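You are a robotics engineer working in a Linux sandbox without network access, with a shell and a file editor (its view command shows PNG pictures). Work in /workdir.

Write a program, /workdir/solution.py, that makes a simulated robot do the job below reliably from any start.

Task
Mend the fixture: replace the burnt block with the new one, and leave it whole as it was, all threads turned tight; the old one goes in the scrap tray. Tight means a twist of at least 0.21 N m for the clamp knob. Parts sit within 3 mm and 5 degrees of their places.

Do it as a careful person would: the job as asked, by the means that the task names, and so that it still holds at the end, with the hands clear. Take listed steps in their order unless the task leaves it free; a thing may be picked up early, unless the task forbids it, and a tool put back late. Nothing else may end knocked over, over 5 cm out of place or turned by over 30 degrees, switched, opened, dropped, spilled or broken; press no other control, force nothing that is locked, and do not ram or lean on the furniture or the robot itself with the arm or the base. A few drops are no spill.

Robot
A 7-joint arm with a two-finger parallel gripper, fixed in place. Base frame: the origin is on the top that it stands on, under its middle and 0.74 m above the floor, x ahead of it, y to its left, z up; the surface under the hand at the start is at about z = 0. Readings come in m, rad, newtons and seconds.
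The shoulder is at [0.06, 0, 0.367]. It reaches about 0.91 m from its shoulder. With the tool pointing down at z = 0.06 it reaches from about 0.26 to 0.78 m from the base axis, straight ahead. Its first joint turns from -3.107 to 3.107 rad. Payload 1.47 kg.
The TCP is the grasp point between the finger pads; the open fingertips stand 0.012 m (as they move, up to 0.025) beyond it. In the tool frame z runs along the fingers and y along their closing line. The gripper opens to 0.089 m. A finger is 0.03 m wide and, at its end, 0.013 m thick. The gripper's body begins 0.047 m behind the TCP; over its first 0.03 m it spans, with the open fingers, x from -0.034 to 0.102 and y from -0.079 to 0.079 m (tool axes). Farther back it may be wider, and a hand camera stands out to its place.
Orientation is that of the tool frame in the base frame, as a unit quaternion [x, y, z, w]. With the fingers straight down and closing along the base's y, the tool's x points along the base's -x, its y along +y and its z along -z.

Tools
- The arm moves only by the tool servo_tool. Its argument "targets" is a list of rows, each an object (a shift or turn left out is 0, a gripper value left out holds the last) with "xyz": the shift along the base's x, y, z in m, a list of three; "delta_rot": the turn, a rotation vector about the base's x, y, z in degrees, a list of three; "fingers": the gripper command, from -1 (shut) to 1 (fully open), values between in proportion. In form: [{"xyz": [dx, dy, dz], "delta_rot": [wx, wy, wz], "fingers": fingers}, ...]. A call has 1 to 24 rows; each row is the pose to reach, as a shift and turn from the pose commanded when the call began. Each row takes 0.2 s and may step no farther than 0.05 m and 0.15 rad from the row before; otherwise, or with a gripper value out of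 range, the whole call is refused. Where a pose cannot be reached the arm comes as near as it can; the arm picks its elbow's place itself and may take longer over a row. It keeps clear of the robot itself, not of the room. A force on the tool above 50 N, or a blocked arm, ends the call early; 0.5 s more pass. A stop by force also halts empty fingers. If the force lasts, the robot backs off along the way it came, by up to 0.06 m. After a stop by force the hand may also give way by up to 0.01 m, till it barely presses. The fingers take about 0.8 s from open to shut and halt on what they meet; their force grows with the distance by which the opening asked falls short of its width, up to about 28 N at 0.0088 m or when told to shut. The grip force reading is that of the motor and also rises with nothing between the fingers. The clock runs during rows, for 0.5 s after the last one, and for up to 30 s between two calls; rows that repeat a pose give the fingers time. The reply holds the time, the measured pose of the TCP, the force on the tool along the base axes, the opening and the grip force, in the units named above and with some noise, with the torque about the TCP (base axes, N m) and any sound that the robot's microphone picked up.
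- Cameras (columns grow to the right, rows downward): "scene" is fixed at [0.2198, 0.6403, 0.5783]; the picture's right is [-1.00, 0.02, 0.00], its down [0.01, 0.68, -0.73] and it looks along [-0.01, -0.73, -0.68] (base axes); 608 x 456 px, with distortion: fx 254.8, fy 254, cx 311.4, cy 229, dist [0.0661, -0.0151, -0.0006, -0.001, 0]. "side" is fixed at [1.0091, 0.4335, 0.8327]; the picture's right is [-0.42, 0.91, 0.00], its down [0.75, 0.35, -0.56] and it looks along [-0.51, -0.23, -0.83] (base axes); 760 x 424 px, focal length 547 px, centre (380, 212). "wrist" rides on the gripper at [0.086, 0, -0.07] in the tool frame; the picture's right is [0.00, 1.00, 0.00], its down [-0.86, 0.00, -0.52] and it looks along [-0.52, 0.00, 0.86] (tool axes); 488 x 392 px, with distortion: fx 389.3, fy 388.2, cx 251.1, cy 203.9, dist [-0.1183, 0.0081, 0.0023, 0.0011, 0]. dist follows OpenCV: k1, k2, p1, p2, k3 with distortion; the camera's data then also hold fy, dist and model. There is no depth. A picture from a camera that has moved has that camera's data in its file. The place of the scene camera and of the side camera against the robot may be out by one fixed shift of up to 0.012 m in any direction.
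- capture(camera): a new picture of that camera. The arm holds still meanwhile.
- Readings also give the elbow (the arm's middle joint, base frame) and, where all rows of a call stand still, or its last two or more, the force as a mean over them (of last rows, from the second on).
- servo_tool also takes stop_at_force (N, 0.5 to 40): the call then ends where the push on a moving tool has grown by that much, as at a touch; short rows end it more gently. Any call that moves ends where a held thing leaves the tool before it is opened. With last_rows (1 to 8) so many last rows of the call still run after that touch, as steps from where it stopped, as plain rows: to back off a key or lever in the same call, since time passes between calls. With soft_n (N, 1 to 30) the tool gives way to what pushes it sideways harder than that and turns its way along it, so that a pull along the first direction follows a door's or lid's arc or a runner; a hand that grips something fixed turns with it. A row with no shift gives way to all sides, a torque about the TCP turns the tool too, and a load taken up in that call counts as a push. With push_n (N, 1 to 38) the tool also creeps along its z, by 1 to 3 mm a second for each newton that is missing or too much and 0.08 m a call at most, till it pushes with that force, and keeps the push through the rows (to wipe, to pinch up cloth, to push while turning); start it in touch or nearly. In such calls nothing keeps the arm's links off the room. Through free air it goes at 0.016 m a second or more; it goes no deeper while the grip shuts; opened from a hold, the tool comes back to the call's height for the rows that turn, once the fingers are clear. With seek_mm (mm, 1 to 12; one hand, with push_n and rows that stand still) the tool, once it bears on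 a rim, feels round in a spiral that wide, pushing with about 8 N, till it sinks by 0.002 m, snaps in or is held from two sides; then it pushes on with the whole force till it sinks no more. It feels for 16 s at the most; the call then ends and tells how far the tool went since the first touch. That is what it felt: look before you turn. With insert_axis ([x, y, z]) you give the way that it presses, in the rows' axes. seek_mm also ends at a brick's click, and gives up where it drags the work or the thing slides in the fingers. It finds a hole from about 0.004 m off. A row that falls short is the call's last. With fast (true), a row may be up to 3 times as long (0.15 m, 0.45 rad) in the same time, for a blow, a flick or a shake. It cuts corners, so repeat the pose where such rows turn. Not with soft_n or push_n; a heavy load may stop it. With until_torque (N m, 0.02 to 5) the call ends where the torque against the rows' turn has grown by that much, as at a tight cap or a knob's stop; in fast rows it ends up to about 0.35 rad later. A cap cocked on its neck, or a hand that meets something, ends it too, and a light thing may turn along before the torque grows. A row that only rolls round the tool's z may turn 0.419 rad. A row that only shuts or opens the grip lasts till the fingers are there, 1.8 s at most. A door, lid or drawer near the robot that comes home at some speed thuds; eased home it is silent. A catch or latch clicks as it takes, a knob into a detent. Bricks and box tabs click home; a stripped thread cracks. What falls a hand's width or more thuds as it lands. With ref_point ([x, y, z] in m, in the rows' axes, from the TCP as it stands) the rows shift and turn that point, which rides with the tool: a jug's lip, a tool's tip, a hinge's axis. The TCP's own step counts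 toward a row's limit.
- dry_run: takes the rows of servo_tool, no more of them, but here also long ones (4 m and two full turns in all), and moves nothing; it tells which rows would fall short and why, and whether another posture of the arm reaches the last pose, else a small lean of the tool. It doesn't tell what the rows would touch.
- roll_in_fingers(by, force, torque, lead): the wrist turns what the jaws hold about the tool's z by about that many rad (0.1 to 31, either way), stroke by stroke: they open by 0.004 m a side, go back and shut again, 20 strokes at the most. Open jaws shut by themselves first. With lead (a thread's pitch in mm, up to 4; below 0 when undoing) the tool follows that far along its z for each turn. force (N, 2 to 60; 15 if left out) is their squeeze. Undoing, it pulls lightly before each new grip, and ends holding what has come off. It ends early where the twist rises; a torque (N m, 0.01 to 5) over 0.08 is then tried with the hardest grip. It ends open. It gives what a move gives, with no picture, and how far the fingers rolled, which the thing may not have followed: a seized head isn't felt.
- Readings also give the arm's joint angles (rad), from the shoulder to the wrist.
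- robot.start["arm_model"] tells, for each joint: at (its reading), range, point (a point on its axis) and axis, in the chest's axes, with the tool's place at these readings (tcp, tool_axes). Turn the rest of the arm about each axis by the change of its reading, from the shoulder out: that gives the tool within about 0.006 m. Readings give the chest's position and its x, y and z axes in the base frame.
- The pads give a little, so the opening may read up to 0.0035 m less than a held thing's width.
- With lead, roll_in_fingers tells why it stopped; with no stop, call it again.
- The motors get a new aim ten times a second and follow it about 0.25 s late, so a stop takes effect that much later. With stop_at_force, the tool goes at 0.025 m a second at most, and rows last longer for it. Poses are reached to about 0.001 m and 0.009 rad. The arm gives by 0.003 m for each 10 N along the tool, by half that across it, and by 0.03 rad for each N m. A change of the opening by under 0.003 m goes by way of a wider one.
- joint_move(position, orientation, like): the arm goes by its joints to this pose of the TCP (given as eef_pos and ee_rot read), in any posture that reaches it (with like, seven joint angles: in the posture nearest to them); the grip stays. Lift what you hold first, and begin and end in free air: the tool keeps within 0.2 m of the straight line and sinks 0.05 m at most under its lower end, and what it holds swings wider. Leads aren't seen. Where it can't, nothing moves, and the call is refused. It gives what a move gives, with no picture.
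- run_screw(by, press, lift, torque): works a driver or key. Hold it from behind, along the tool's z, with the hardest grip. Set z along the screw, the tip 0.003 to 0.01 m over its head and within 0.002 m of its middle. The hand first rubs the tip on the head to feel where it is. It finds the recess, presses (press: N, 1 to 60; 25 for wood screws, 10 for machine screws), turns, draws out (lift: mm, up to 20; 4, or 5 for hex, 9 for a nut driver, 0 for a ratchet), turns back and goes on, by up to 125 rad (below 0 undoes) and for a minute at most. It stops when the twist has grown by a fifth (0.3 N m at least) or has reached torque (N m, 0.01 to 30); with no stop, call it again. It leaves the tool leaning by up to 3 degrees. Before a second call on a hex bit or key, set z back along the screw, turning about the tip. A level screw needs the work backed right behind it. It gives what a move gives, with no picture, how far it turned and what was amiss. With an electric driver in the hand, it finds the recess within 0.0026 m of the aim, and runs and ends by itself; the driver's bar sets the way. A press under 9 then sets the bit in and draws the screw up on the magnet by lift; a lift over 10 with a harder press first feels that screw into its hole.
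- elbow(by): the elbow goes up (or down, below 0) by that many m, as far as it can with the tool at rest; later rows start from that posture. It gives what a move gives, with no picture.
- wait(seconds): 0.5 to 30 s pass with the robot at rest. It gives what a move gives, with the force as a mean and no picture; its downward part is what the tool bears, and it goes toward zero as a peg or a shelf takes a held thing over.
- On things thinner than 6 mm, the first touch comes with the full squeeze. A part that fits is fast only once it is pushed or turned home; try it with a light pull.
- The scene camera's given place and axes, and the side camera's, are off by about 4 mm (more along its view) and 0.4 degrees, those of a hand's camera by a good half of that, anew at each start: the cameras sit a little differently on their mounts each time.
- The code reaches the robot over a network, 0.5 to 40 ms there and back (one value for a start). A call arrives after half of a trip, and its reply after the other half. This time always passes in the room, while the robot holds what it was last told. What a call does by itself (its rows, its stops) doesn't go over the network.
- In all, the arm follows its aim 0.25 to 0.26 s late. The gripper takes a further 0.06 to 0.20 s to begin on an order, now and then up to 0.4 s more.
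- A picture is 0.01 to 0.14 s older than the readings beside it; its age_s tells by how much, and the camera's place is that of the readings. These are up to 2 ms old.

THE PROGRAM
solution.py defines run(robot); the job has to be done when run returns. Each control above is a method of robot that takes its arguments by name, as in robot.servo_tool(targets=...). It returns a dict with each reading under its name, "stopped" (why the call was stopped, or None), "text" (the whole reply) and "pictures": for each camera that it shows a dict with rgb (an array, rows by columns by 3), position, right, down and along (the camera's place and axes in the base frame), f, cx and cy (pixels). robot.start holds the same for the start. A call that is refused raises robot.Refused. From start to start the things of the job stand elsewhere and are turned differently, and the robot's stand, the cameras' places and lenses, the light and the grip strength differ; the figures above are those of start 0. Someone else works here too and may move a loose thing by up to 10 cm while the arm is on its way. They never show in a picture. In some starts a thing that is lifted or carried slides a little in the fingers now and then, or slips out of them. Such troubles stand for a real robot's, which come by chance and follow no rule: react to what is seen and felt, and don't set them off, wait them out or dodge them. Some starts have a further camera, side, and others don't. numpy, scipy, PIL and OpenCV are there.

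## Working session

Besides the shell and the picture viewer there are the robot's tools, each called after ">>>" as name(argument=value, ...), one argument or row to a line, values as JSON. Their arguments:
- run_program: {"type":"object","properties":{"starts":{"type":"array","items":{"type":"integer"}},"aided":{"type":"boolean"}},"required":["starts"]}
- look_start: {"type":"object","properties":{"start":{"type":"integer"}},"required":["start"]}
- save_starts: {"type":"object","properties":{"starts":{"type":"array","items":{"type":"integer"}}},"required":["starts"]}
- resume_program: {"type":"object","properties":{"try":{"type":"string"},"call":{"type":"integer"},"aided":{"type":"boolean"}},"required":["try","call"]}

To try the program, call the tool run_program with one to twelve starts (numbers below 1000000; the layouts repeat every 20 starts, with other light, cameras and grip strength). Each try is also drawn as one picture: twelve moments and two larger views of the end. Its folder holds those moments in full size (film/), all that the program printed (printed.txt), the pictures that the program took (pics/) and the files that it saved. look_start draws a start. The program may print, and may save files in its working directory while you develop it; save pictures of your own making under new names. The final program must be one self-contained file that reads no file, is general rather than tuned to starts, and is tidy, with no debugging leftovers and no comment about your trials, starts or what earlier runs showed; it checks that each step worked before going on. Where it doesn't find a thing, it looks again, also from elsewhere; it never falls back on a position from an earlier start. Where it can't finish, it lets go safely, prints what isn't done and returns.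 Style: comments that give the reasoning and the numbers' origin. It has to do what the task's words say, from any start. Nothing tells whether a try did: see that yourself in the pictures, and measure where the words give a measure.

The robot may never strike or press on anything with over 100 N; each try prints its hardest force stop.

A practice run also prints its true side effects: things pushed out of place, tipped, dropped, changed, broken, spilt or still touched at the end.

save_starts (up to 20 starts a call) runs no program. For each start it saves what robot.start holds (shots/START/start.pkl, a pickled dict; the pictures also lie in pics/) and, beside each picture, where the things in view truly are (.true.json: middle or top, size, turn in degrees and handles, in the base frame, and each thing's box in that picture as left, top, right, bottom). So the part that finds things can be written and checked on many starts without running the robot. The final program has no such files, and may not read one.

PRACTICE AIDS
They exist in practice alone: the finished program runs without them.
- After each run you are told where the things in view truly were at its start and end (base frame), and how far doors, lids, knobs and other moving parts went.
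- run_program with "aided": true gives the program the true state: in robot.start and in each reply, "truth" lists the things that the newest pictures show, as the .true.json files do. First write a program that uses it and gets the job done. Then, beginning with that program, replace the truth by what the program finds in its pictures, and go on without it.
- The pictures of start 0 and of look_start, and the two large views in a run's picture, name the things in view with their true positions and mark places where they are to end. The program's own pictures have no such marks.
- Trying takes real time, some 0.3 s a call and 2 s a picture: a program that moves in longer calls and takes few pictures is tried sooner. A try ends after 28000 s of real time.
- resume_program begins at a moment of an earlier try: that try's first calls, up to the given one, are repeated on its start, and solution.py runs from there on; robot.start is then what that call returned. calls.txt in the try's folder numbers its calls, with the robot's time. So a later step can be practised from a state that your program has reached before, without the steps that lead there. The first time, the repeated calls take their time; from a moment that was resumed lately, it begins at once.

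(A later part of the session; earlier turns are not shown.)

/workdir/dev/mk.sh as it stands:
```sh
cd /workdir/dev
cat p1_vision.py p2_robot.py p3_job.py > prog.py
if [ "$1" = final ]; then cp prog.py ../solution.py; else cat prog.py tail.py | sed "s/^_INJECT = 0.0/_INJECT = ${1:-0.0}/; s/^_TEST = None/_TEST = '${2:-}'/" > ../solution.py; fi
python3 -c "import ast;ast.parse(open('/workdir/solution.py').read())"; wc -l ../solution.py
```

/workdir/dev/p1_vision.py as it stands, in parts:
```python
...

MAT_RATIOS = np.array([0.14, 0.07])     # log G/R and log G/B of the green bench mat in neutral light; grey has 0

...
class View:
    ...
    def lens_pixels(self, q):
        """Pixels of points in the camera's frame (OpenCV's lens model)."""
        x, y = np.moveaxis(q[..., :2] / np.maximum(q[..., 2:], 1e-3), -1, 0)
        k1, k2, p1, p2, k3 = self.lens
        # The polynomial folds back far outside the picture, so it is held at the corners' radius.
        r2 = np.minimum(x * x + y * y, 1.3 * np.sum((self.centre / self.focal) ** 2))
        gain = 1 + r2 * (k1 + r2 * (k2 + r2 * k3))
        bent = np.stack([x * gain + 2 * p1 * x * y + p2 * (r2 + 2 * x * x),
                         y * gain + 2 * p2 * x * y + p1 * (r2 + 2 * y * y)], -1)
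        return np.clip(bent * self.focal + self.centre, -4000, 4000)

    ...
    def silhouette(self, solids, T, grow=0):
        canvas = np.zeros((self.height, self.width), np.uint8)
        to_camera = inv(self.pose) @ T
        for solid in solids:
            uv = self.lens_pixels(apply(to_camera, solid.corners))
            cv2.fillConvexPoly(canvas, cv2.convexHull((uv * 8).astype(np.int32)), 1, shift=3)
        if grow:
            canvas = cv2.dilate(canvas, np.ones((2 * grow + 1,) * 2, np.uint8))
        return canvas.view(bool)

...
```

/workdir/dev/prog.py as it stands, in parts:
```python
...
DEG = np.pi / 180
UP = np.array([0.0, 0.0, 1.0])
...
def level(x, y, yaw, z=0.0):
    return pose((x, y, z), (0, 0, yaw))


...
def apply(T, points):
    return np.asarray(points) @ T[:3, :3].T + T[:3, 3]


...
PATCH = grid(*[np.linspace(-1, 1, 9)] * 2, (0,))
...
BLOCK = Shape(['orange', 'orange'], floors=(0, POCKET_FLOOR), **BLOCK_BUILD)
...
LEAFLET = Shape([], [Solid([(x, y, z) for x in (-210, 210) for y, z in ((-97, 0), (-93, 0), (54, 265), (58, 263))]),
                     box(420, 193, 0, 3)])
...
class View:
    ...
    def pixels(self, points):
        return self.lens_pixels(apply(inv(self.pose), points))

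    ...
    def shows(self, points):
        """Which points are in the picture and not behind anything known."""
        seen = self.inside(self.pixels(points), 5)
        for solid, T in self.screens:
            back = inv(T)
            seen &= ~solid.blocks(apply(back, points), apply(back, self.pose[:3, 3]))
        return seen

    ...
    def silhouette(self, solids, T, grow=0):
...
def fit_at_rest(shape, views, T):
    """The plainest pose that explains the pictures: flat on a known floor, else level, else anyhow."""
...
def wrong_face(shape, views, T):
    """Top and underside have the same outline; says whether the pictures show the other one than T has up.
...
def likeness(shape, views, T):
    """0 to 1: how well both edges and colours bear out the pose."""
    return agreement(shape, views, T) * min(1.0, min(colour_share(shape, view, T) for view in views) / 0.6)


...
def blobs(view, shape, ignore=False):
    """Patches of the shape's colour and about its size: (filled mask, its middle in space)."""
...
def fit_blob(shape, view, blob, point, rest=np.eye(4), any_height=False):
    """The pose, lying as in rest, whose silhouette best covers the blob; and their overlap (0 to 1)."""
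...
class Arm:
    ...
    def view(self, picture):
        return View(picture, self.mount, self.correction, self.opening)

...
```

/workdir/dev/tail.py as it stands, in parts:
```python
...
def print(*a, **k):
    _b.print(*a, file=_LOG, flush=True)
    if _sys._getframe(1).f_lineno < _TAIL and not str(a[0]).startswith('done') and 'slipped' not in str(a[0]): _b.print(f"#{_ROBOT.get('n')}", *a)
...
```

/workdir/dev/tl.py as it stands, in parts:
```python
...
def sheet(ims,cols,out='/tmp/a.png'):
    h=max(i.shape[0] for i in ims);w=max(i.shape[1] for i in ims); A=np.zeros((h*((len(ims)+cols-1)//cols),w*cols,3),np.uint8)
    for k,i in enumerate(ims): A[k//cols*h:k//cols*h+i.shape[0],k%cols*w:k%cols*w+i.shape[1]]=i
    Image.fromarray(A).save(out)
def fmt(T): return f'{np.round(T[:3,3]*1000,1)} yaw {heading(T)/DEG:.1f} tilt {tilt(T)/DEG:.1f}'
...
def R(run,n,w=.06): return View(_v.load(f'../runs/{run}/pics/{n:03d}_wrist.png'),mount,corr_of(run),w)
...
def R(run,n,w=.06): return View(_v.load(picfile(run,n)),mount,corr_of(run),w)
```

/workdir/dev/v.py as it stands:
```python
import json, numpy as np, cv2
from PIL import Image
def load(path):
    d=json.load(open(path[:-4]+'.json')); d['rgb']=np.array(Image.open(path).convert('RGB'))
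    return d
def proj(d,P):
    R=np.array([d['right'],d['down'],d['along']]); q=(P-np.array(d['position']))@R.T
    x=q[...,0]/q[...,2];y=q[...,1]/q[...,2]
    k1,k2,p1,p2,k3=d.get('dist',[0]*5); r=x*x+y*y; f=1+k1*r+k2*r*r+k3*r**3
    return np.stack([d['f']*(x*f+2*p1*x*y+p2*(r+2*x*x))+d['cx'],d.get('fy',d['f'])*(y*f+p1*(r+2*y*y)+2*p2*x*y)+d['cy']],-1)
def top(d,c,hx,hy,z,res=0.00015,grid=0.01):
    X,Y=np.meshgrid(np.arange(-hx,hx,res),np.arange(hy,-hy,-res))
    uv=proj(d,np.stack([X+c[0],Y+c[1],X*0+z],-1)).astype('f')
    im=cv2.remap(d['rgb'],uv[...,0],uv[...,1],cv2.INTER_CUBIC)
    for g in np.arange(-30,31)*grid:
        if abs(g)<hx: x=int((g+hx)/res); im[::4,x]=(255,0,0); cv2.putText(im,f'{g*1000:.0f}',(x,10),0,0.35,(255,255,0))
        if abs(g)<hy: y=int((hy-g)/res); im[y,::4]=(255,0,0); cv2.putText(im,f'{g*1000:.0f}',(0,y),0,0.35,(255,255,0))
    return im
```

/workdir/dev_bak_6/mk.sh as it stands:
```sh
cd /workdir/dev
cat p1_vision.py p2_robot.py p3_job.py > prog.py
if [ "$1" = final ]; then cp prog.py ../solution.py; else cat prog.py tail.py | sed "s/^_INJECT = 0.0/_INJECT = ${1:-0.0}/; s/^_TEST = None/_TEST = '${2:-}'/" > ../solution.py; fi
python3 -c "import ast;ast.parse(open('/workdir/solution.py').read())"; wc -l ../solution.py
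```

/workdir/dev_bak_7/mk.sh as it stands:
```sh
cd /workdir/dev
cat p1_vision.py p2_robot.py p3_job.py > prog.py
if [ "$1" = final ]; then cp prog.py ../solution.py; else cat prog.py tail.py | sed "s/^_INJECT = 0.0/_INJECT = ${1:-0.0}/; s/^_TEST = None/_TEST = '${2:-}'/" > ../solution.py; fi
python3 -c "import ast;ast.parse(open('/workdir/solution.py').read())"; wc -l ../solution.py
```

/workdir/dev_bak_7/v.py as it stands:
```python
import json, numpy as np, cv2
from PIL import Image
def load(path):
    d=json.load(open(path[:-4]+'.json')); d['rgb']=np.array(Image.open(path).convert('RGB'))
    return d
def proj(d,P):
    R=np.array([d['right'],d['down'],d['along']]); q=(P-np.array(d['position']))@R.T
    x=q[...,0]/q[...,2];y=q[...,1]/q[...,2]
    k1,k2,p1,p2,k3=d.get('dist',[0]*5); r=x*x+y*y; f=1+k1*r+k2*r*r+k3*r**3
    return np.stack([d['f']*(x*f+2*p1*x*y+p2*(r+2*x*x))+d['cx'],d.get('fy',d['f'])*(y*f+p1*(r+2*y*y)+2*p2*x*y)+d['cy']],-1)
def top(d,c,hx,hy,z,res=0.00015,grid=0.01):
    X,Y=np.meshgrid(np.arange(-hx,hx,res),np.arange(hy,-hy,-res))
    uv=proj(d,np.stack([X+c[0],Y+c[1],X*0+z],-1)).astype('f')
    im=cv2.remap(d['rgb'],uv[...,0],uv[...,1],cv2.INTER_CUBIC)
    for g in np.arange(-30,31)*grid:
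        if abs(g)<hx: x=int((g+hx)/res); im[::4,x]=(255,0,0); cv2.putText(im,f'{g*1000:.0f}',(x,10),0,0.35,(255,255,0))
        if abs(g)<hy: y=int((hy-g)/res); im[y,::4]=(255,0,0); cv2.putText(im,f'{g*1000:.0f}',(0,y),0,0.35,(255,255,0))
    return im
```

```bash
cd /workdir/dev; bash mk.sh final; cat > t46.py <<'E'
import v as _v, tl; tl._v=_v
from tl import *
import prog
V=R('058_start5002',125,0.0596)
for blob,point in blobs(V,BLOCK):
    print('blob',point*1000,blob.sum())
    for rest in BLOCK.rests:
        o,T=fit_blob(BLOCK,V,blob,point,rest,any_height=True)
        T2=fit_at_rest(BLOCK,[V],T)
        print('%.2f'%o,fmt(T),'->',fmt(T2),'%.2f'%likeness(BLOCK,[V],T2),wrong_face(BLOCK,[V],T2))
T=fit_at_rest(BLOCK,[V],level(.494,.1498,23*DEG)); print(fmt(T),likeness(BLOCK,[V],T),wrong_face(BLOCK,[V],T))
def span(shape,view,T):
    marks=[p for p in apply(T,shape.marks) if view.shows(p[[0,-1]]).all()]
    mean=cv2.remap(view.rgb.mean(2),view.pixels(marks).astype('f'),None,cv2.INTER_LINEAR).mean(0); slope=PATCH+UP
    return np.ptp(mean-slope@np.linalg.lstsq(slope,mean,rcond=None)[0])
print(span(BLOCK,V,T))
E
OMP_NUM_THREADS=1 python3 t46.py; sed -n 95,112p ../runs/058_start5002/log.txt | cut -c1-200
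```

```text
1918 ../solution.py
blob [493.34060318 150.03148947  10.        ] 6569
0.97 [493.5 152.4  -2.3] yaw 22.0 tilt 0.0 -> [493.9 150.   -0. ] yaw 23.1 tilt 0.0 0.77 False
0.81 [495.3 136.   24.3] yaw -165.0 tilt 90.0 -> [498.1 136.9  25.7] yaw -158.6 tilt 92.0 0.65 False
0.84 [493.2 132.6  31.3] yaw 110.0 tilt 90.0 -> [492.6 126.8  47.7] yaw 74.2 tilt 82.7 0.64 False
0.96 [493.3 152.2  10.7] yaw 22.0 tilt 180.0 -> [494.9 148.8  20. ] yaw 23.3 tilt 180.0 0.44 True
[493.9 150.   -0. ] yaw 23.2 tilt 0.0 0.7843137254901961 False
30.525276311238628
 #106 let_go burnt block [295.3, 346.7, 5.3] yaw 20.8 tilt 0.6
   #107 t=321.0 servo_tool {} [0.2958, 0.3459, 0.0362] j7 0.70 force: [-0.1, 0.3, -1.1] | mean force: [-0.08, 0.08, 0.0] | wrist_torque: [-0.01, 0.01, -0.01] | width: 0.05 | grasp_force: 0.1
   #109 at [0.2852, 0.3433, 0.1154] [0.956, 0.236, 0.031, 2.471, -0.023, 0.433, 0.717] lack -0.001
      like 0.93 edges 0.93 colour 0.90
 #110 recognise1 burnt block 0.93 [295.2, 345.7, 4.0] yaw 20.5 tilt 0.0
   #111 at [0.3172, 0.3539, 0.184] [0.915, 0.122, 0.026, 2.349, 0.005, 0.67, 0.681] lack 0.001
      like 0.73 edges 0.73 colour 0.99
 #112 recognise1 scrap tray 0.73 [295.7, 346.7, 0.0] yaw 20.7 tilt 0.0
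   #113 at [0.3032, 0.3258, 0.183] [0.951, 0.038, -0.023, 2.463, 0.007, 0.641, 2.046] lack -0.002
      like 0.91 edges 0.91 colour 0.99
 #114 recognise1 scrap tray 0.91 [295.9, 347.8, 0.0] yaw 20.7 tilt 0.0
done: scrap the burnt block
   #115 at [0.535, 0.1737, 0.1123] [0.572, 0.482, -0.222, 2.093, 0.183, 0.588, 1.466] lack -0.001
      like 0.92 edges 0.92 colour 0.93
 #116 recognise1 new block 0.92 [536.7, 164.5, -0.0] yaw 8.8 tilt 0.0
 #116 drag new block from [536.7, 164.5, -0.0] yaw 8.8 tilt 0.0
  pushes [(np.float64(-20.0), np.float64(-1.0), np.float64(0.0)), (np.float64(-20.0), np.float64(1.0), np.float64(0.0)), (np.float64(-20.0), np.float64(15.0), np.float64(0.0))]
   #117 t=342.3 servo_tool {} [0.535, 0.1738, 0.1125] j7 1.47 force: [0.3, -0.7, 0.0] | mean force: [-0.19, -0.24, 0.0] | wrist_torque: [0.0, 0.01, 0.03] | width: 0.0 | grasp_force: 22.8
```

```bash
cd /workdir/dev; grep -n -i 'leaf\|frame' ../runs/058_start5002/log.txt | head; cat tail.py | head -80
```

```text
16: survey: frame [519.4, 250.2, -0.0] yaw -0.1 tilt 0.0  corr [ 1.   0.5 -1.6] [-0.06  0.06 -0.04] 
17:  leaflet [594.6, -11.3, 0.0] yaw 171.8 tilt 0.0 


# ---- development logging
import time as _time
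_ROBOT = {}
import builtins as _b, sys as _sys
_LOG = open('log.txt', 'w')
def print(*a, **k):
    _b.print(*a, file=_LOG, flush=True)
    if _sys._getframe(1).f_lineno < _TAIL and not str(a[0]).startswith('done') and 'slipped' not in str(a[0]): _b.print(f"#{_ROBOT.get('n')}", *a)
_TAIL = _sys._getframe().f_lineno
def _fmt(T): return 'None' if T is None else f'{np.round(T[:3,3]*1000,1).tolist()} yaw {heading(T)/DEG:.1f} tilt {tilt(T)/DEG:.1f}'
_NAMES = {'knob': 'clamp knob', 'guide plate': 'guide plate', 'burnt block': 'burnt block', 'new block': 'block', 'sound block': 'block', 'scrap tray': 'scrap tray', 'leaflet': 'fixture leaflet'}
def _err(thing, T):
    c = apply(T, thing.shape.middle)
    L = [t for t in _ROBOT.get('truth', []) if t['name'] == _NAMES[thing.name]]
    if not L: return ''
    t = min(L, key=lambda t: norm(np.array(t['centre']) - c))
    return f" ERR {np.round((c-t['centre'])*1000,1).tolist()} dyaw {wrapped(heading(T)-t['yaw']*DEG,np.pi)/DEG:.1f} truetilt {t['tilt']}"
def _wrap(cls, name, after=None, before=None):
    f = getattr(cls, name)
    def g(self, *a, **k):
        if before: before(self, *a, **k)
        r = f(self, *a, **k)
        if after: after(self, r, *a, **k)
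        return r
    setattr(cls, name, g)
def _picture(self, camera):
    r = self.robot.capture(camera=camera); _ROBOT['n'] = _ROBOT.get('n', 0) + 1
    _ROBOT['truth'] = r.get('truth', []); return r['pictures'][camera]
Arm.picture = _picture
def _do(self, r, control, **k):
    _ROBOT['n'] = _ROBOT.get('n', 0) + 1; p = self.reply
    t = k.get('targets', [])
    if r or control != 'servo_tool' or 'push_n' in k or 'reach' in p['text'] or 'sound' in p['text'] or 'hear' in p['text'] or (len(t) == 1 and 'fingers' in t[0]):
        extra = ' | '.join(l for l in p['text'].split('\n') if not l.startswith(('eef', 'ee_rot', 'joint', 'elbow', 'chest', 'clock', 'stops so')))
        if control != 'wait': print(f"   #{_ROBOT['n']} t={p['clock']} {control}", {a: b for a, b in k.items() if a != 'targets'}, p['eef_pos'], f'j7 {self.twist:.2f}', extra[:330])
_wrap(Arm, 'do', _do)
_wrap(Arm, 'raise_elbow', before=lambda s: print(f"   #{_ROBOT['n']} at", s.reply['eef_pos'], s.reply['joint angles'], 'lack', round(elbow_above(wrist_centre(s.tool))[2] - s.reply['elbow'][2], 3)))
_wrap(Arm, 'settle', lambda s, r, goal, about=(0,0,0), **k: print(f"   #{_ROBOT['n']} settled", np.round((apply(s.tool,about)-apply(goal,about))*1000,1), np.round(turn_between(goal,s.tool)/DEG,1)))
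_wrap(Bench, 'recognise', lambda s, r, thing, *a: print(f" #{_ROBOT['n']} recognise{len(a[0])} {thing.name} {r[0]:.2f} {_fmt(r[1])}{_err(thing, r[1])}"))
_wrap(Bench, 'survey', lambda s, r: print(' survey: frame', _fmt(s.frame), _err(s.plate, s.plate.pose), 'corr', np.round(s.arm.correction[:3,3]*1000,1), np.round(turn_between(np.eye(4), s.arm.correction)/DEG,2), '\n  leaflet', _fmt(s.leaflet.pose), '\n  tray', _fmt(s.tray.pose), '\n  new', _fmt(s.new.pose), 'pocket', s.pocket))
_wrap(Hands, 'measure_grip', lambda s, r, v: print(f" #{_ROBOT['n']} grip {s.held.name} {r} {np.round(s.arm.grip[:3,3]*1000,1)} pitch {np.arctan2(s.arm.grip[0,2],-s.arm.grip[2,2])/DEG:.1f}{_err(s.held, s.arm.tool @ s.arm.grip)}"))
_wrap(Hands, 'close_on', before=lambda s, thing, tool, width: print(f" #{_ROBOT['n']} close_on {thing.name} {_fmt(thing.pose)}{_err(thing, thing.pose)} lean {np.round(lean_and_twist(tool)[0]/DEG)} twist {lean_and_twist(tool)[1]:.2f} w {width:.3f}"))
_wrap(Bench, 'lose', before=lambda s: _b.print(f"#{_ROBOT['n']} {'inj' if _ROBOT.get('inj') == _ROBOT['n'] else 'LOST'} {s.held.name} z {(s.arm.tool @ s.arm.grip)[2, 3]:.3f}"))
_wrap(Hands, 'let_go', before=lambda s: print(f" #{_ROBOT['n']} let_go {s.held.name} {_fmt(s.arm.tool @ s.arm.grip)}"))
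_likeness = likeness
def likeness(shape, views, T):
    r = _likeness(shape, views, T)
    if _ROBOT.get('k', 0) != _ROBOT['n']:
        _ROBOT['k'] = _ROBOT['n']; print(f"      like {r:.2f} edges {agreement(shape, views, T):.2f} colour {min(colour_share(shape, v, T) for v in views):.2f}")
    return r
_INJECT = 0.0
_follow = Arm.follow
def _drop(self, path, **options):
    job = _ROBOT['job']; rng = _ROBOT['rng']
    long = len(path) > 3 and job.held and (not options or options.get('stop_at_force') == 15)
    key = long and (job.held.name, job.burnt.pose is not None and norm(job.burnt.pose[:2, 3] - job.frame[:2, 3]) < .1)
    if long and key not in _ROBOT.setdefault('keys', set()) and rng.random() < _INJECT * (0.3 if options else 2):
        _ROBOT['keys'].add(key)
        _ROBOT['drops'] = _ROBOT.get('drops', 0) + 1
        k = int(rng.integers(len(path) // 2, len(path)) if options else rng.integers(1, min(len(path), 7))); leg = (path + [path[-1]] * 3)[:k + 3]
        start = self.before = self.tool; f = float(min(2 * (self.opening + 0.012) / FULL_OPENING - 1, 1))
        rows = [dict({'xyz': (T[:3, 3] - start[:3, 3]).tolist(), 'delta_rot': (turn_between(start, T) / DEG).tolist()}, **({'fingers': f} if j >= k else {})) for j, T in enumerate(leg)]
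        self.do('servo_tool', targets=rows[:24]); self.follow([raised(self.tool, 0.02)]); self.before = start; self.set_opening(0)
        _ROBOT['inj'] = _ROBOT['n']
        return 'the held thing left the tool'
    return _follow(self, path, **options)
Arm.follow = _drop
def _init(self, r, robot):
    _ROBOT['job'] = self; _ROBOT['rng'] = np.random.default_rng(int(robot.start['pictures']['wrist']['rgb'].sum()))
_wrap(Bench, '__init__', _init)
_run = run
def run(robot):
    t = _time.process_time()
    try: _run(robot)
    finally: _b.print('cpu', round(_time.process_time() - t), 'calls', _ROBOT.get('n'))
_TEST = None
if _TEST == 'flip':
    _lift = Hands.lift
```

```bash
cd /workdir/dev; cat >> t46.py <<'E'
L=level(.5946,-.0113,171.8*DEG)
m=V.silhouette(LEAFLET.solids,L,grow=2)
print(m.mean(), np.round(apply(inv(V.pose)@L,LEAFLET.corners),3))
im=V.rgb.clip(0,255).astype(np.uint8).copy(); im2=im.copy(); im2[m]=im2[m]//2+np.array([120,0,0],np.uint8)
V.screens+=[(s,L) for s in LEAFLET.solids]
for blob,point in blobs(V,BLOCK,m):
    print('blob',point*1000,blob.sum())
print(likeness(BLOCK,[V],T))
sheet([im,im2],2)
E
OMP_NUM_THREADS=1 python3 t46.py | tail -22
```

```text
0.81 [495.3 136.   24.3] yaw -165.0 tilt 90.0 -> [498.1 136.9  25.7] yaw -158.6 tilt 92.0 0.65 False
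0.84 [493.2 132.6  31.3] yaw 110.0 tilt 90.0 -> [492.6 126.8  47.7] yaw 74.2 tilt 82.7 0.64 False
0.96 [493.3 152.2  10.7] yaw 22.0 tilt 180.0 -> [494.9 148.8  20. ] yaw 23.3 tilt 180.0 0.44 True
[493.9 150.   -0. ] yaw 23.2 tilt 0.0 0.7843137254901961 False
30.525276311238628
1.0 [[-0.337 -0.093  0.153]
 [-0.337 -0.096  0.151]
 [-0.327 -0.083 -0.152]
 [-0.327 -0.087 -0.152]
 [ 0.082 -0.074  0.167]
 [ 0.083 -0.077  0.165]
 [ 0.092 -0.064 -0.138]
 [ 0.092 -0.068 -0.138]
 [-0.337 -0.093  0.153]
 [-0.337 -0.092  0.15 ]
 [-0.326 -0.257  0.052]
 [-0.326 -0.256  0.05 ]
 [ 0.082 -0.074  0.167]
 [ 0.082 -0.072  0.164]
 [ 0.093 -0.238  0.066]
 [ 0.093 -0.237  0.063]]
0.7843137254901961
```

View /tmp/a.png

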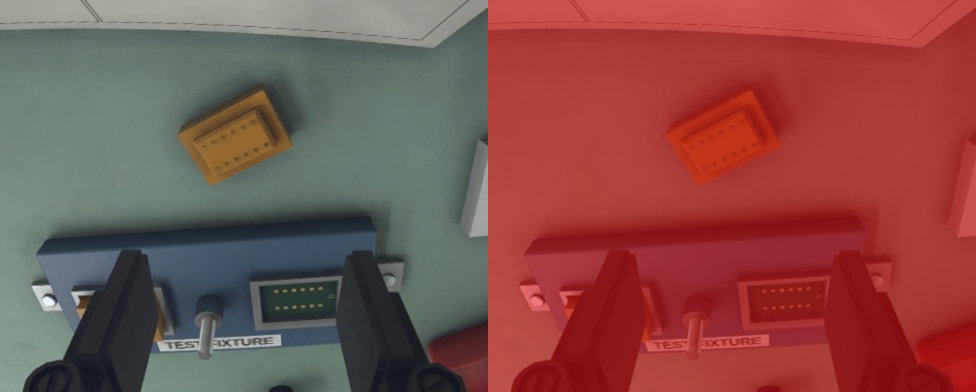

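```bash
cd /workdir/dev; rm -rf ../dev_bak_8; cp -r ../dev ../dev_bak_8; python3 - <<'E'
s=open('p1_vision.py').read()
old="""            uv = self.lens_pixels(apply(to_camera, solid.corners))
            cv2.fillConvexPoly(canvas, cv2.convexHull((uv * 8).astype(np.int32)), 1, shift=3)
"""
new="""            uv = self.lens_pixels(before_lens(apply(to_camera, solid.corners)))
            if len(uv):
                cv2.fillConvexPoly(canvas, cv2.convexHull((uv * 8).astype(np.int32)), 1, shift=3)
"""
assert old in s; s=s.replace(old,new)
old="""MAT_RATIOS = np.array("""
new='''def before_lens(corners, near=0.03):
    """The corners of that part of a convex body (camera frame) which is before the lens; the rest has no pixels."""
    ahead = corners[:, 2] >= near
    if ahead.all():
        return corners
    cuts = [a + (b - a) * (a[2] - near) / (a[2] - b[2]) for a in corners[ahead] for b in corners[~ahead]]
    return np.vstack([corners[ahead], *cuts])


MAT_RATIOS = np.array('''
assert s.count(old)==1; s=s.replace(old,new)
old="self.centre, -4000, 4000)"; assert old in s; s=s.replace(old,"self.centre, -8000, 8000)")
open('p1_vision.py','w').write(s)
E
bash mk.sh final; awk 'length>120' ../solution.py; OMP_NUM_THREADS=1 python3 t46.py | tail -20 | grep -v '^ \['; grep -n "silhouette" ../solution.py
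```

```text
1928 ../solution.py
[493.9 150.   -0. ] yaw 23.2 tilt 0.0 0.7843137254901961 False
30.525276311238628
0.08499916359986617 [[-0.337 -0.093  0.153]
blob [493.34060318 150.03148947  10.        ] 6569
0.7843137254901961
349:        self.open &= ~self.silhouette(solids, T, grow=5)
395:    def silhouette(self, solids, T, grow=0):
539:    whole = np.count_nonzero(view.silhouette(shape.solids, T) & left)
542:        drawn = view.silhouette([shape.solids[k]], T) & left
594:    """The pose, lying as in rest, whose silhouette best covers the blob; and their overlap (0 to 1)."""
598:        drawn = view.silhouette(shape.solids, T) & view.open
1197:                mask |= view.silhouette(other.shape.solids, other.pose, grow=2)
1309:            found = sightings(thing.shape, self.overviews, lambda view: view.silhouette(FIXTURE.solids, self.frame, 6))
```

View /tmp/a.png

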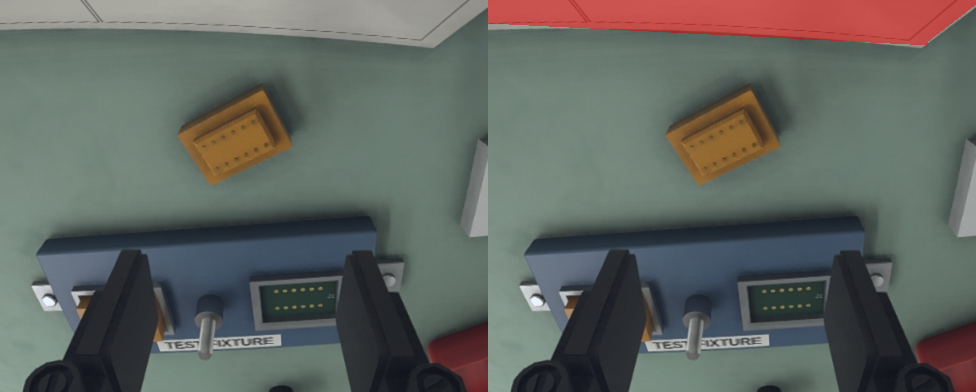

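>>> run_program(
  starts=[1060,1061,1062,1063,1064,1065,1066,1067,1068,1069],
  aided=false,
)

```text
start 1060: the program ran to its end; ended at 728 s after 276 calls; force stops 0; side effects: none; picture: runs/059_start1060/film.png
truly, at the start (base frame, m): block middle [0.572, 0.15, 0.026], turned -180.0 degrees; block middle [0.756, 0.249, 0.01], turned -113.0 degrees; guide plate middle [0.52, 0.15, 0.036], turned -180.0 degrees; clamp knob middle [0.52, 0.15, 0.057], turned -180.0 degrees; burnt block middle [0.468, 0.15, 0.026], turned -180.0 degrees; scrap top [0.251, 0.218, 0.004], turned -174.0 degrees; fixture leaflet middle [0.517, -0.14, 0.133], turned 171.0 degrees; scrap tray middle [0.251, 0.218, 0.014], turned -174.0 degrees; exchange stand middle [0.738, 0.086, 0.005], turned -160.0 degrees
truly, at the end (base frame, m): block middle [0.572, 0.15, 0.026], turned 180.0 degrees; block middle [0.468, 0.15, 0.026], turned 180.0 degrees; guide plate middle [0.521, 0.151, 0.036], turned 180.0 degrees; clamp knob middle [0.52, 0.15, 0.057], turned 84.0 degrees; burnt block middle [0.247, 0.218, 0.014], turned -86.0 degrees; scrap top [0.251, 0.218, 0.004], turned -174.0 degrees; fixture leaflet middle [0.517, -0.14, 0.133], turned 171.0 degrees; exchange stand middle [0.738, 0.086, 0.005], turned -160.0 degrees
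done: find the fixture, the new block and the tray
done: take the knob off
done: take the plate off
the burnt block has turned in the fingers; trying again
done: scrap the burnt block
done: fit the new block
done: check the other block
done: put the plate on
done: put the knob on and tighten it
The fixture is mended; the knob took 0.36 N m.

start 1061: the program ran to its end; ended at 620 s after 217 calls; force stops 0; side effects: none; picture: runs/059_start1061/film.png
truly, at the start (base frame, m): block middle [0.25, 0.428, 0.026], turned 90.0 degrees; block middle [0.278, 0.273, 0.013], turned 7.0 degrees; guide plate middle [0.25, 0.48, 0.036], turned 90.0 degrees; clamp knob middle [0.25, 0.48, 0.057], turned 90.0 degrees; burnt block middle [0.25, 0.532, 0.026], turned 90.0 degrees; scrap top [0.24, 0.752, 0.004], turned 103.0 degrees; fixture leaflet middle [-0.019, 0.557, 0.133], turned 99.0 degrees; exchange stand middle [0.339, 0.253, 0.005], turned 90.0 degrees
truly, at the end (base frame, m): block middle [0.25, 0.428, 0.026], turned 90.0 degrees; block middle [0.25, 0.532, 0.026], turned 90.0 degrees; guide plate middle [0.25, 0.479, 0.036], turned 90.0 degrees; clamp knob middle [0.25, 0.48, 0.057], turned -15.0 degrees; burnt block middle [0.234, 0.753, 0.014], turned 104.0 degrees; scrap top [0.24, 0.752, 0.004], turned 103.0 degrees; fixture leaflet middle [-0.019, 0.557, 0.133], turned 99.0 degrees; exchange stand middle [0.339, 0.253, 0.005], turned 90.0 degrees
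done: find the fixture, the new block and the tray
done: take the knob off
done: take the plate off
done: scrap the burnt block
done: fit the new block
done: check the other block
done: put the plate on
done: put the knob on and tighten it
The fixture is mended; the knob took 0.37 N m.

start 1062: the program ran to its end; ended at 661 s after 269 calls; force stops 0; side effects: none; picture: runs/059_start1062/film.png
truly, at the start (base frame, m): block middle [0.572, 0.25, 0.026], turned -180.0 degrees; block middle [0.537, 0.164, 0.01], turned 9.0 degrees; guide plate middle [0.52, 0.25, 0.036], turned -180.0 degrees; clamp knob middle [0.52, 0.25, 0.057], turned -180.0 degrees; burnt block middle [0.468, 0.25, 0.026], turned -180.0 degrees; scrap top [0.297, 0.347, 0.004], turned -159.0 degrees; fixture leaflet middle [0.598, -0.009, 0.133], turned 172.0 degrees; scrap tray middle [0.297, 0.347, 0.014], turned -159.0 degrees; exchange stand middle [0.732, 0.196, 0.005], turned 147.0 degrees
truly, at the end (base frame, m): block middle [0.572, 0.25, 0.026], turned 180.0 degrees; block middle [0.468, 0.25, 0.026], turned 0.0 degrees; guide plate middle [0.52, 0.25, 0.036], turned 179.0 degrees; clamp knob middle [0.52, 0.25, 0.057], turned 65.0 degrees; burnt block middle [0.295, 0.346, 0.014], turned -159.0 degrees; scrap top [0.297, 0.347, 0.004], turned -159.0 degrees; fixture leaflet middle [0.598, -0.009, 0.133], turned 172.0 degrees; exchange stand middle [0.732, 0.196, 0.005], turned 147.0 degrees; scrap tray middle [0.297, 0.347, 0.014], turned -159.0 degrees
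done: find the fixture, the new block and the tray
done: take the knob off
done: take the plate off
done: scrap the burnt block
done: fit the new block
done: check the other block
done: put the plate on
done: put the knob on and tighten it
The fixture is mended; the knob took 0.37 N m.

start 1063: the program ran to its end; ended at 637 s after 248 calls; force stops 0; side effects: none; picture: runs/059_start1063/film.png
truly, at the start (base frame, m): block middle [0.2, 0.378, 0.026], turned 90.0 degrees; block middle [0.316, 0.388, 0.01], turned -76.0 degrees; guide plate middle [0.2, 0.43, 0.036], turned 90.0 degrees; clamp knob middle [0.2, 0.43, 0.057], turned 90.0 degrees; burnt block middle [0.2, 0.482, 0.026], turned 90.0 degrees; scrap top [0.21, 0.735, 0.004], turned 89.0 degrees; fixture leaflet middle [-0.144, 0.486, 0.133], turned 93.0 degrees; exchange stand middle [0.146, 0.219, 0.005], turned 81.0 degrees; scrap tray middle [0.21, 0.735, 0.014], turned 89.0 degrees
truly, at the end (base frame, m): block middle [0.2, 0.378, 0.026], turned 90.0 degrees; block middle [0.2, 0.482, 0.026], turned -90.0 degrees; guide plate middle [0.2, 0.429, 0.036], turned 89.0 degrees; clamp knob middle [0.2, 0.43, 0.057], turned 5.0 degrees; burnt block middle [0.21, 0.737, 0.014], turned 89.0 degrees; scrap top [0.21, 0.735, 0.004], turned 89.0 degrees; exchange stand middle [0.146, 0.219, 0.005], turned 81.0 degrees; fixture leaflet middle [-0.144, 0.486, 0.133], turned 93.0 degrees
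done: find the fixture, the new block and the tray
done: take the knob off
done: take the plate off
done: scrap the burnt block
done: fit the new block
done: check the other block
done: put the plate on
done: put the knob on and tighten it
The fixture is mended; the knob took 0.37 N m.

start 1064: the program ran to its end; ended at 647 s after 244 calls; force stops 0; side effects: none; picture: runs/059_start1064/film.png
truly, at the start (base frame, m): block middle [0.25, 0.428, 0.026], turned 90.0 degrees; block middle [0.277, 0.143, 0.01], turned -31.0 degrees; guide plate middle [0.25, 0.48, 0.036], turned 90.0 degrees; clamp knob middle [0.25, 0.48, 0.057], turned 90.0 degrees; burnt block middle [0.25, 0.532, 0.026], turned 90.0 degrees; scrap top [0.245, 0.716, 0.004], turned 82.0 degrees; fixture leaflet middle [-0.05, 0.426, 0.133], turned 109.0 degrees
truly, at the end (base frame, m): block middle [0.25, 0.428, 0.026], turned 90.0 degrees; block middle [0.25, 0.532, 0.026], turned 90.0 degrees; guide plate middle [0.25, 0.479, 0.036], turned 89.0 degrees; clamp knob middle [0.25, 0.48, 0.057], turned -14.0 degrees; burnt block middle [0.246, 0.712, 0.014], turned 80.0 degrees; scrap top [0.245, 0.716, 0.004], turned 82.0 degrees; fixture leaflet middle [-0.05, 0.426, 0.133], turned 109.0 degrees; exchange stand middle [0.176, 0.301, 0.005], turned 110.0 degrees; scrap tray middle [0.245, 0.716, 0.014], turned 82.0 degrees
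done: find the fixture, the new block and the tray
done: take the knob off
done: take the plate off
done: scrap the burnt block
done: fit the new block
done: check the other block
done: put the plate on
done: put the knob on and tighten it
The fixture is mended; the knob took 0.37 N m.

start 1065: the program ran to its end; ended at 683 s after 261 calls; force stops 0; side effects: none; picture: runs/059_start1065/film.png
truly, at the start (base frame, m): block middle [0.2, -0.522, 0.026], turned 90.0 degrees; block middle [0.215, -0.662, 0.01], turned -8.0 degrees; guide plate middle [0.2, -0.47, 0.036], turned 90.0 degrees; clamp knob middle [0.2, -0.47, 0.057], turned 90.0 degrees; burnt block middle [0.2, -0.418, 0.026], turned 90.0 degrees; scrap top [0.1, -0.209, 0.004], turned 55.0 degrees; scrap tray middle [0.1, -0.209, 0.014], turned 55.0 degrees; fixture leaflet middle [-0.04, -0.586, 0.133], turned 87.0 degrees
truly, at the end (base frame, m): block middle [0.2, -0.522, 0.026], turned 90.0 degrees; block middle [0.2, -0.418, 0.026], turned -90.0 degrees; guide plate middle [0.201, -0.471, 0.036], turned 90.0 degrees; clamp knob middle [0.2, -0.47, 0.057], turned 0.0 degrees; burnt block middle [0.101, -0.212, 0.014], turned 56.0 degrees; scrap top [0.1, -0.209, 0.004], turned 55.0 degrees; fixture leaflet middle [-0.04, -0.586, 0.133], turned 87.0 degrees
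done: find the fixture, the new block and the tray
done: take the knob off
done: take the plate off
done: scrap the burnt block
done: fit the new block
done: check the other block
done: put the plate on
done: put the knob on and tighten it
The fixture is mended; the knob took 0.36 N m.

start 1066: the program ran to its end; ended at 738 s after 294 calls; force stops 0; side effects: none; picture: runs/059_start1066/film.png
truly, at the start (base frame, m): block middle [0.522, 0.2, 0.026], turned -180.0 degrees; block middle [0.74, -0.007, 0.01], turned -166.0 degrees; guide plate middle [0.47, 0.2, 0.036], turned -180.0 degrees; clamp knob middle [0.47, 0.2, 0.057], turned -180.0 degrees; burnt block middle [0.418, 0.2, 0.026], turned -180.0 degrees; scrap top [0.279, 0.227, 0.004], turned -177.0 degrees; scrap tray middle [0.279, 0.227, 0.014], turned -177.0 degrees; fixture leaflet middle [0.442, -0.022, 0.133], turned 176.0 degrees
truly, at the end (base frame, m): block middle [0.522, 0.2, 0.026], turned 180.0 degrees; block middle [0.418, 0.2, 0.026], turned 180.0 degrees; guide plate middle [0.469, 0.2, 0.036], turned 180.0 degrees; clamp knob middle [0.47, 0.2, 0.057], turned 114.0 degrees; burnt block middle [0.279, 0.226, 0.014], turned -177.0 degrees; scrap top [0.279, 0.227, 0.004], turned -177.0 degrees; fixture leaflet middle [0.442, -0.022, 0.133], turned 176.0 degrees; scrap tray middle [0.279, 0.227, 0.014], turned -177.0 degrees
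done: find the fixture, the new block and the tray
done: take the knob off
done: take the plate off
done: scrap the burnt block
done: fit the new block
done: check the other block
done: put the plate on
done: put the knob on and tighten it
The fixture is mended; the knob took 0.36 N m.

start 1067: the program ran to its end; ended at 677 s after 279 calls; force stops 0; side effects: none; picture: runs/059_start1067/film.png
truly, at the start (base frame, m): block middle [0.25, -0.572, 0.026], turned 90.0 degrees; block middle [0.2, -0.7, 0.01], turned 27.0 degrees; guide plate middle [0.25, -0.52, 0.036], turned 90.0 degrees; clamp knob middle [0.25, -0.52, 0.057], turned 90.0 degrees; burnt block middle [0.25, -0.468, 0.026], turned 90.0 degrees; scrap top [0.263, -0.324, 0.004], turned 101.0 degrees; scrap tray middle [0.263, -0.324, 0.014], turned 101.0 degrees; fixture leaflet middle [-0.068, -0.465, 0.133], turned 80.0 degrees
truly, at the end (base frame, m): block middle [0.25, -0.572, 0.026], turned 90.0 degrees; block middle [0.25, -0.468, 0.026], turned -90.0 degrees; guide plate middle [0.25, -0.521, 0.036], turned 89.0 degrees; clamp knob middle [0.25, -0.52, 0.057], turned 2.0 degrees; burnt block middle [0.263, -0.324, 0.014], turned 102.0 degrees; scrap top [0.263, -0.324, 0.004], turned 101.0 degrees; scrap tray middle [0.263, -0.324, 0.014], turned 101.0 degrees; exchange stand middle [0.317, -0.705, 0.005], turned 63.0 degrees; fixture leaflet middle [-0.068, -0.465, 0.133], turned 80.0 degrees
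done: find the fixture, the new block and the tray
done: take the knob off
done: take the plate off
done: scrap the burnt block
done: fit the new block
done: check the other block
done: put the plate on
done: put the knob on and tighten it
The fixture is mended; the knob took 0.37 N m.

start 1068: the program ran to its end; ended at 715 s after 283 calls; force stops 0; side effects: none; picture: runs/059_start1068/film.png
truly, at the start (base frame, m): block middle [0.428, -0.25, 0.026], turned 0.0 degrees; block middle [0.239, -0.3, 0.014], turned 94.0 degrees; guide plate middle [0.48, -0.25, 0.036], turned 0.0 degrees; clamp knob middle [0.48, -0.25, 0.057], turned 0.0 degrees; burnt block middle [0.532, -0.25, 0.026], turned 0.0 degrees; scrap top [0.708, -0.207, 0.004], turned 16.0 degrees; fixture leaflet middle [0.608, 0.074, 0.133], turned -11.0 degrees
truly, at the end (base frame, m): block middle [0.428, -0.25, 0.026], turned 0.0 degrees; block middle [0.532, -0.25, 0.026], turned 180.0 degrees; guide plate middle [0.481, -0.25, 0.036], turned -1.0 degrees; clamp knob middle [0.48, -0.25, 0.057], turned -76.0 degrees; burnt block middle [0.708, -0.207, 0.014], turned 17.0 degrees; scrap top [0.708, -0.207, 0.004], turned 16.0 degrees; exchange stand middle [0.29, -0.313, 0.005], turned 8.0 degrees; scrap tray middle [0.708, -0.207, 0.014], turned 16.0 degrees; fixture leaflet middle [0.608, 0.074, 0.133], turned -11.0 degrees
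done: find the fixture, the new block and the tray
done: take the knob off
done: take the plate off
done: scrap the burnt block
done: fit the new block
done: check the other block
done: put the plate on
done: put the knob on and tighten it
The fixture is mended; the knob took 0.36 N m.

start 1069: the program ran to its end; ended at 659 s after 258 calls; force stops 0; side effects: none; picture: runs/059_start1069/film.png
truly, at the start (base frame, m): block middle [0.2, 0.378, 0.026], turned 90.0 degrees; block middle [0.336, 0.221, 0.01], turned 113.0 degrees; guide plate middle [0.2, 0.43, 0.036], turned 90.0 degrees; clamp knob middle [0.2, 0.43, 0.057], turned 90.0 degrees; burnt block middle [0.2, 0.482, 0.026], turned 90.0 degrees; scrap top [0.232, 0.679, 0.004], turned 120.0 degrees; fixture leaflet middle [-0.034, 0.546, 0.133], turned 96.0 degrees; exchange stand middle [0.069, 0.196, 0.005], turned 66.0 degrees
truly, at the end (base frame, m): block middle [0.2, 0.378, 0.026], turned 90.0 degrees; block middle [0.201, 0.482, 0.026], turned -90.0 degrees; guide plate middle [0.2, 0.429, 0.036], turned 89.0 degrees; clamp knob middle [0.2, 0.43, 0.057], turned 6.0 degrees; burnt block middle [0.232, 0.678, 0.014], turned 120.0 degrees; scrap top [0.232, 0.679, 0.004], turned 120.0 degrees; fixture leaflet middle [-0.034, 0.546, 0.133], turned 96.0 degrees; scrap tray middle [0.232, 0.679, 0.014], turned 120.0 degrees
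done: find the fixture, the new block and the tray
done: take the knob off
done: take the plate off
done: scrap the burnt block
done: fit the new block
done: check the other block
done: put the plate on
done: put the knob on and tighten it
The fixture is mended; the knob took 0.38 N m.
```

View /workdir/runs/059_start1062/film.png

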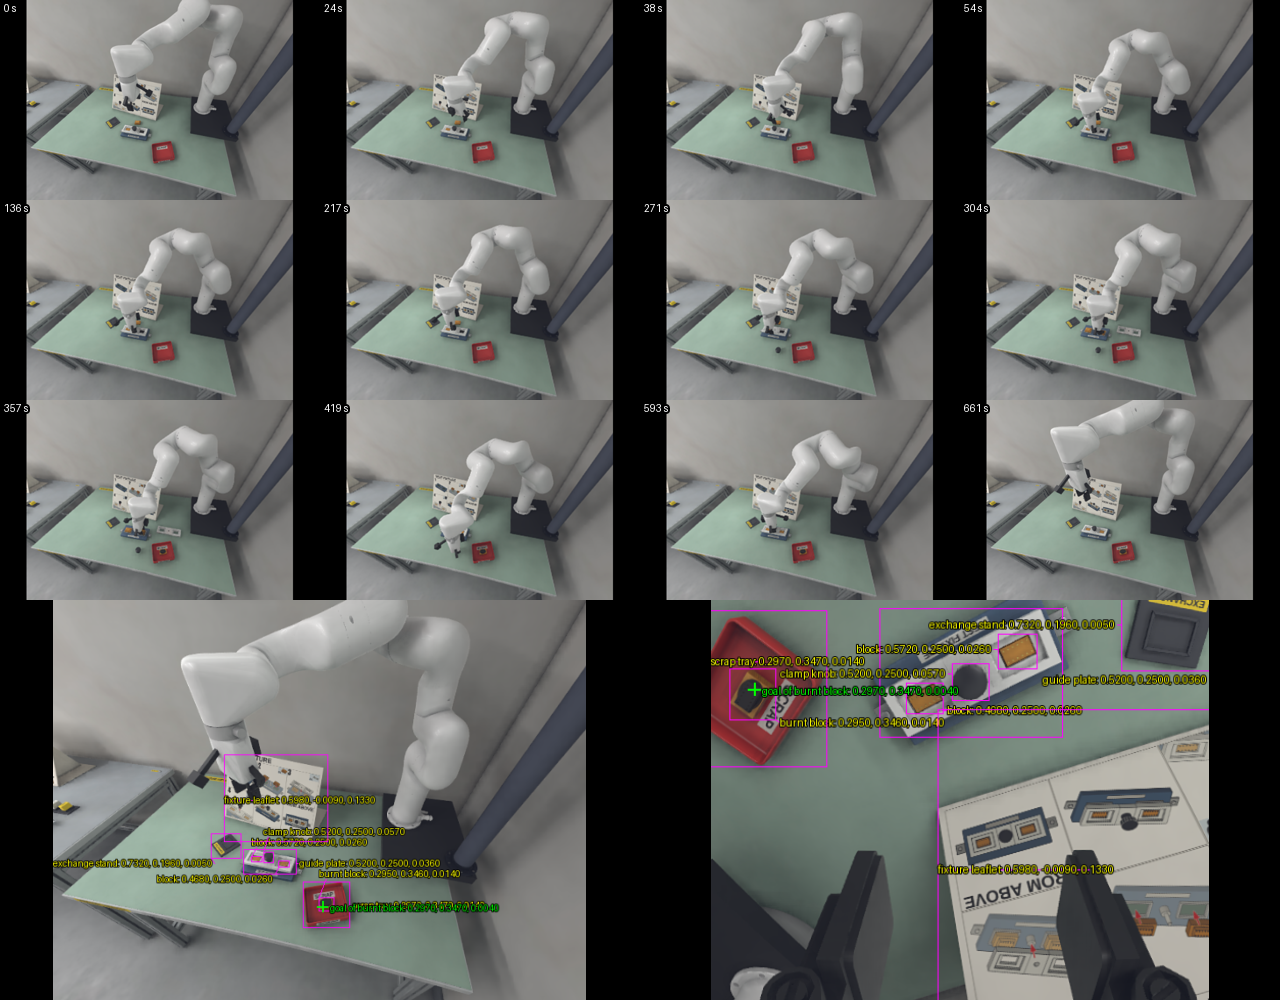

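```bash
cd /workdir/dev; cat > t47.py <<'E'
import v as _v, tl; tl._v=_v
from tl import *
ims=[]
for n in (125,129):
    V=R('058_start5002',n,0.0596)
    T=fit_at_rest(BLOCK,[V],level(.494,.1498,23*DEG))
    im=cv2.resize(V.rgb.clip(0,255).astype(np.uint8),None,fx=4,fy=4,interpolation=cv2.INTER_CUBIC)
    c=(V.pixels(apply(T,BLOCK.middle))*4).astype(int); ims.append(np.array(Image.fromarray(im).crop((c[0]-280,c[1]-250,c[0]+280,c[1]+250))))
V=R('058_start5002',133,0.0498)
im=cv2.resize(V.rgb.clip(0,255).astype(np.uint8),None,fx=3,fy=3,interpolation=cv2.INTER_CUBIC)
c=(V.pixels(apply(T,BLOCK.middle))*3).astype(int); ims.append(np.array(Image.fromarray(im).crop((c[0]-280,c[1]-250,c[0]+280,c[1]+250))))
sheet([np.clip(i*1.5,0,255).astype(np.uint8) for i in ims],3)
E
OMP_NUM_THREADS=1 python3 t47.py; cat leaf.py | head -30; ls /workdir/pics | head
```

```text
from core0 import *
import json
ims=[]
for s,c in((0,'side'),(4,'wrist'),(10,'wrist'),(6,'scene')):
    d=load(f'../shots/{s}/pics/000_{c}.png'); x,y,a={0:(.517,-.14,171),4:(-.05,.426,108),10:(.351,.521,63),6:(.442,-.022,176)}[s]
    T=np.linalg.inv(campose(d))@pose((x,y,0),(0,0,np.radians(a))); im=cv2.resize(d['rgb'],None,fx=1.2,fy=1.2)
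    for Q in([[-.21,-.0965,0],[.21,-.0965,0],[.21,.0965,0],[-.21,.0965,0]],[[-.21,-.0965,0],[.21,-.0965,0],[.21,.0965,.265],[-.21,.0965,.265]],[[-.21,-.0965,0],[.21,-.0965,0],[.21,.0,.265],[-.21,.0,.265]]):
        Q=np.array(Q)
        for i in range(4):
            q=app(T,np.linspace(Q[i],Q[i-1],50))
            for u in pix(d,q[q[:,2]>.05]): cv2.circle(im,(int(u[0]*1.2),int(u[1]*1.2)),1,(255,0,0),-1)
    Image.fromarray(im).save(f'/tmp/l{s}.png'); ims.append(f'/tmp/l{s}.png')
from mont import mont; mont(ims,scale=1)
```

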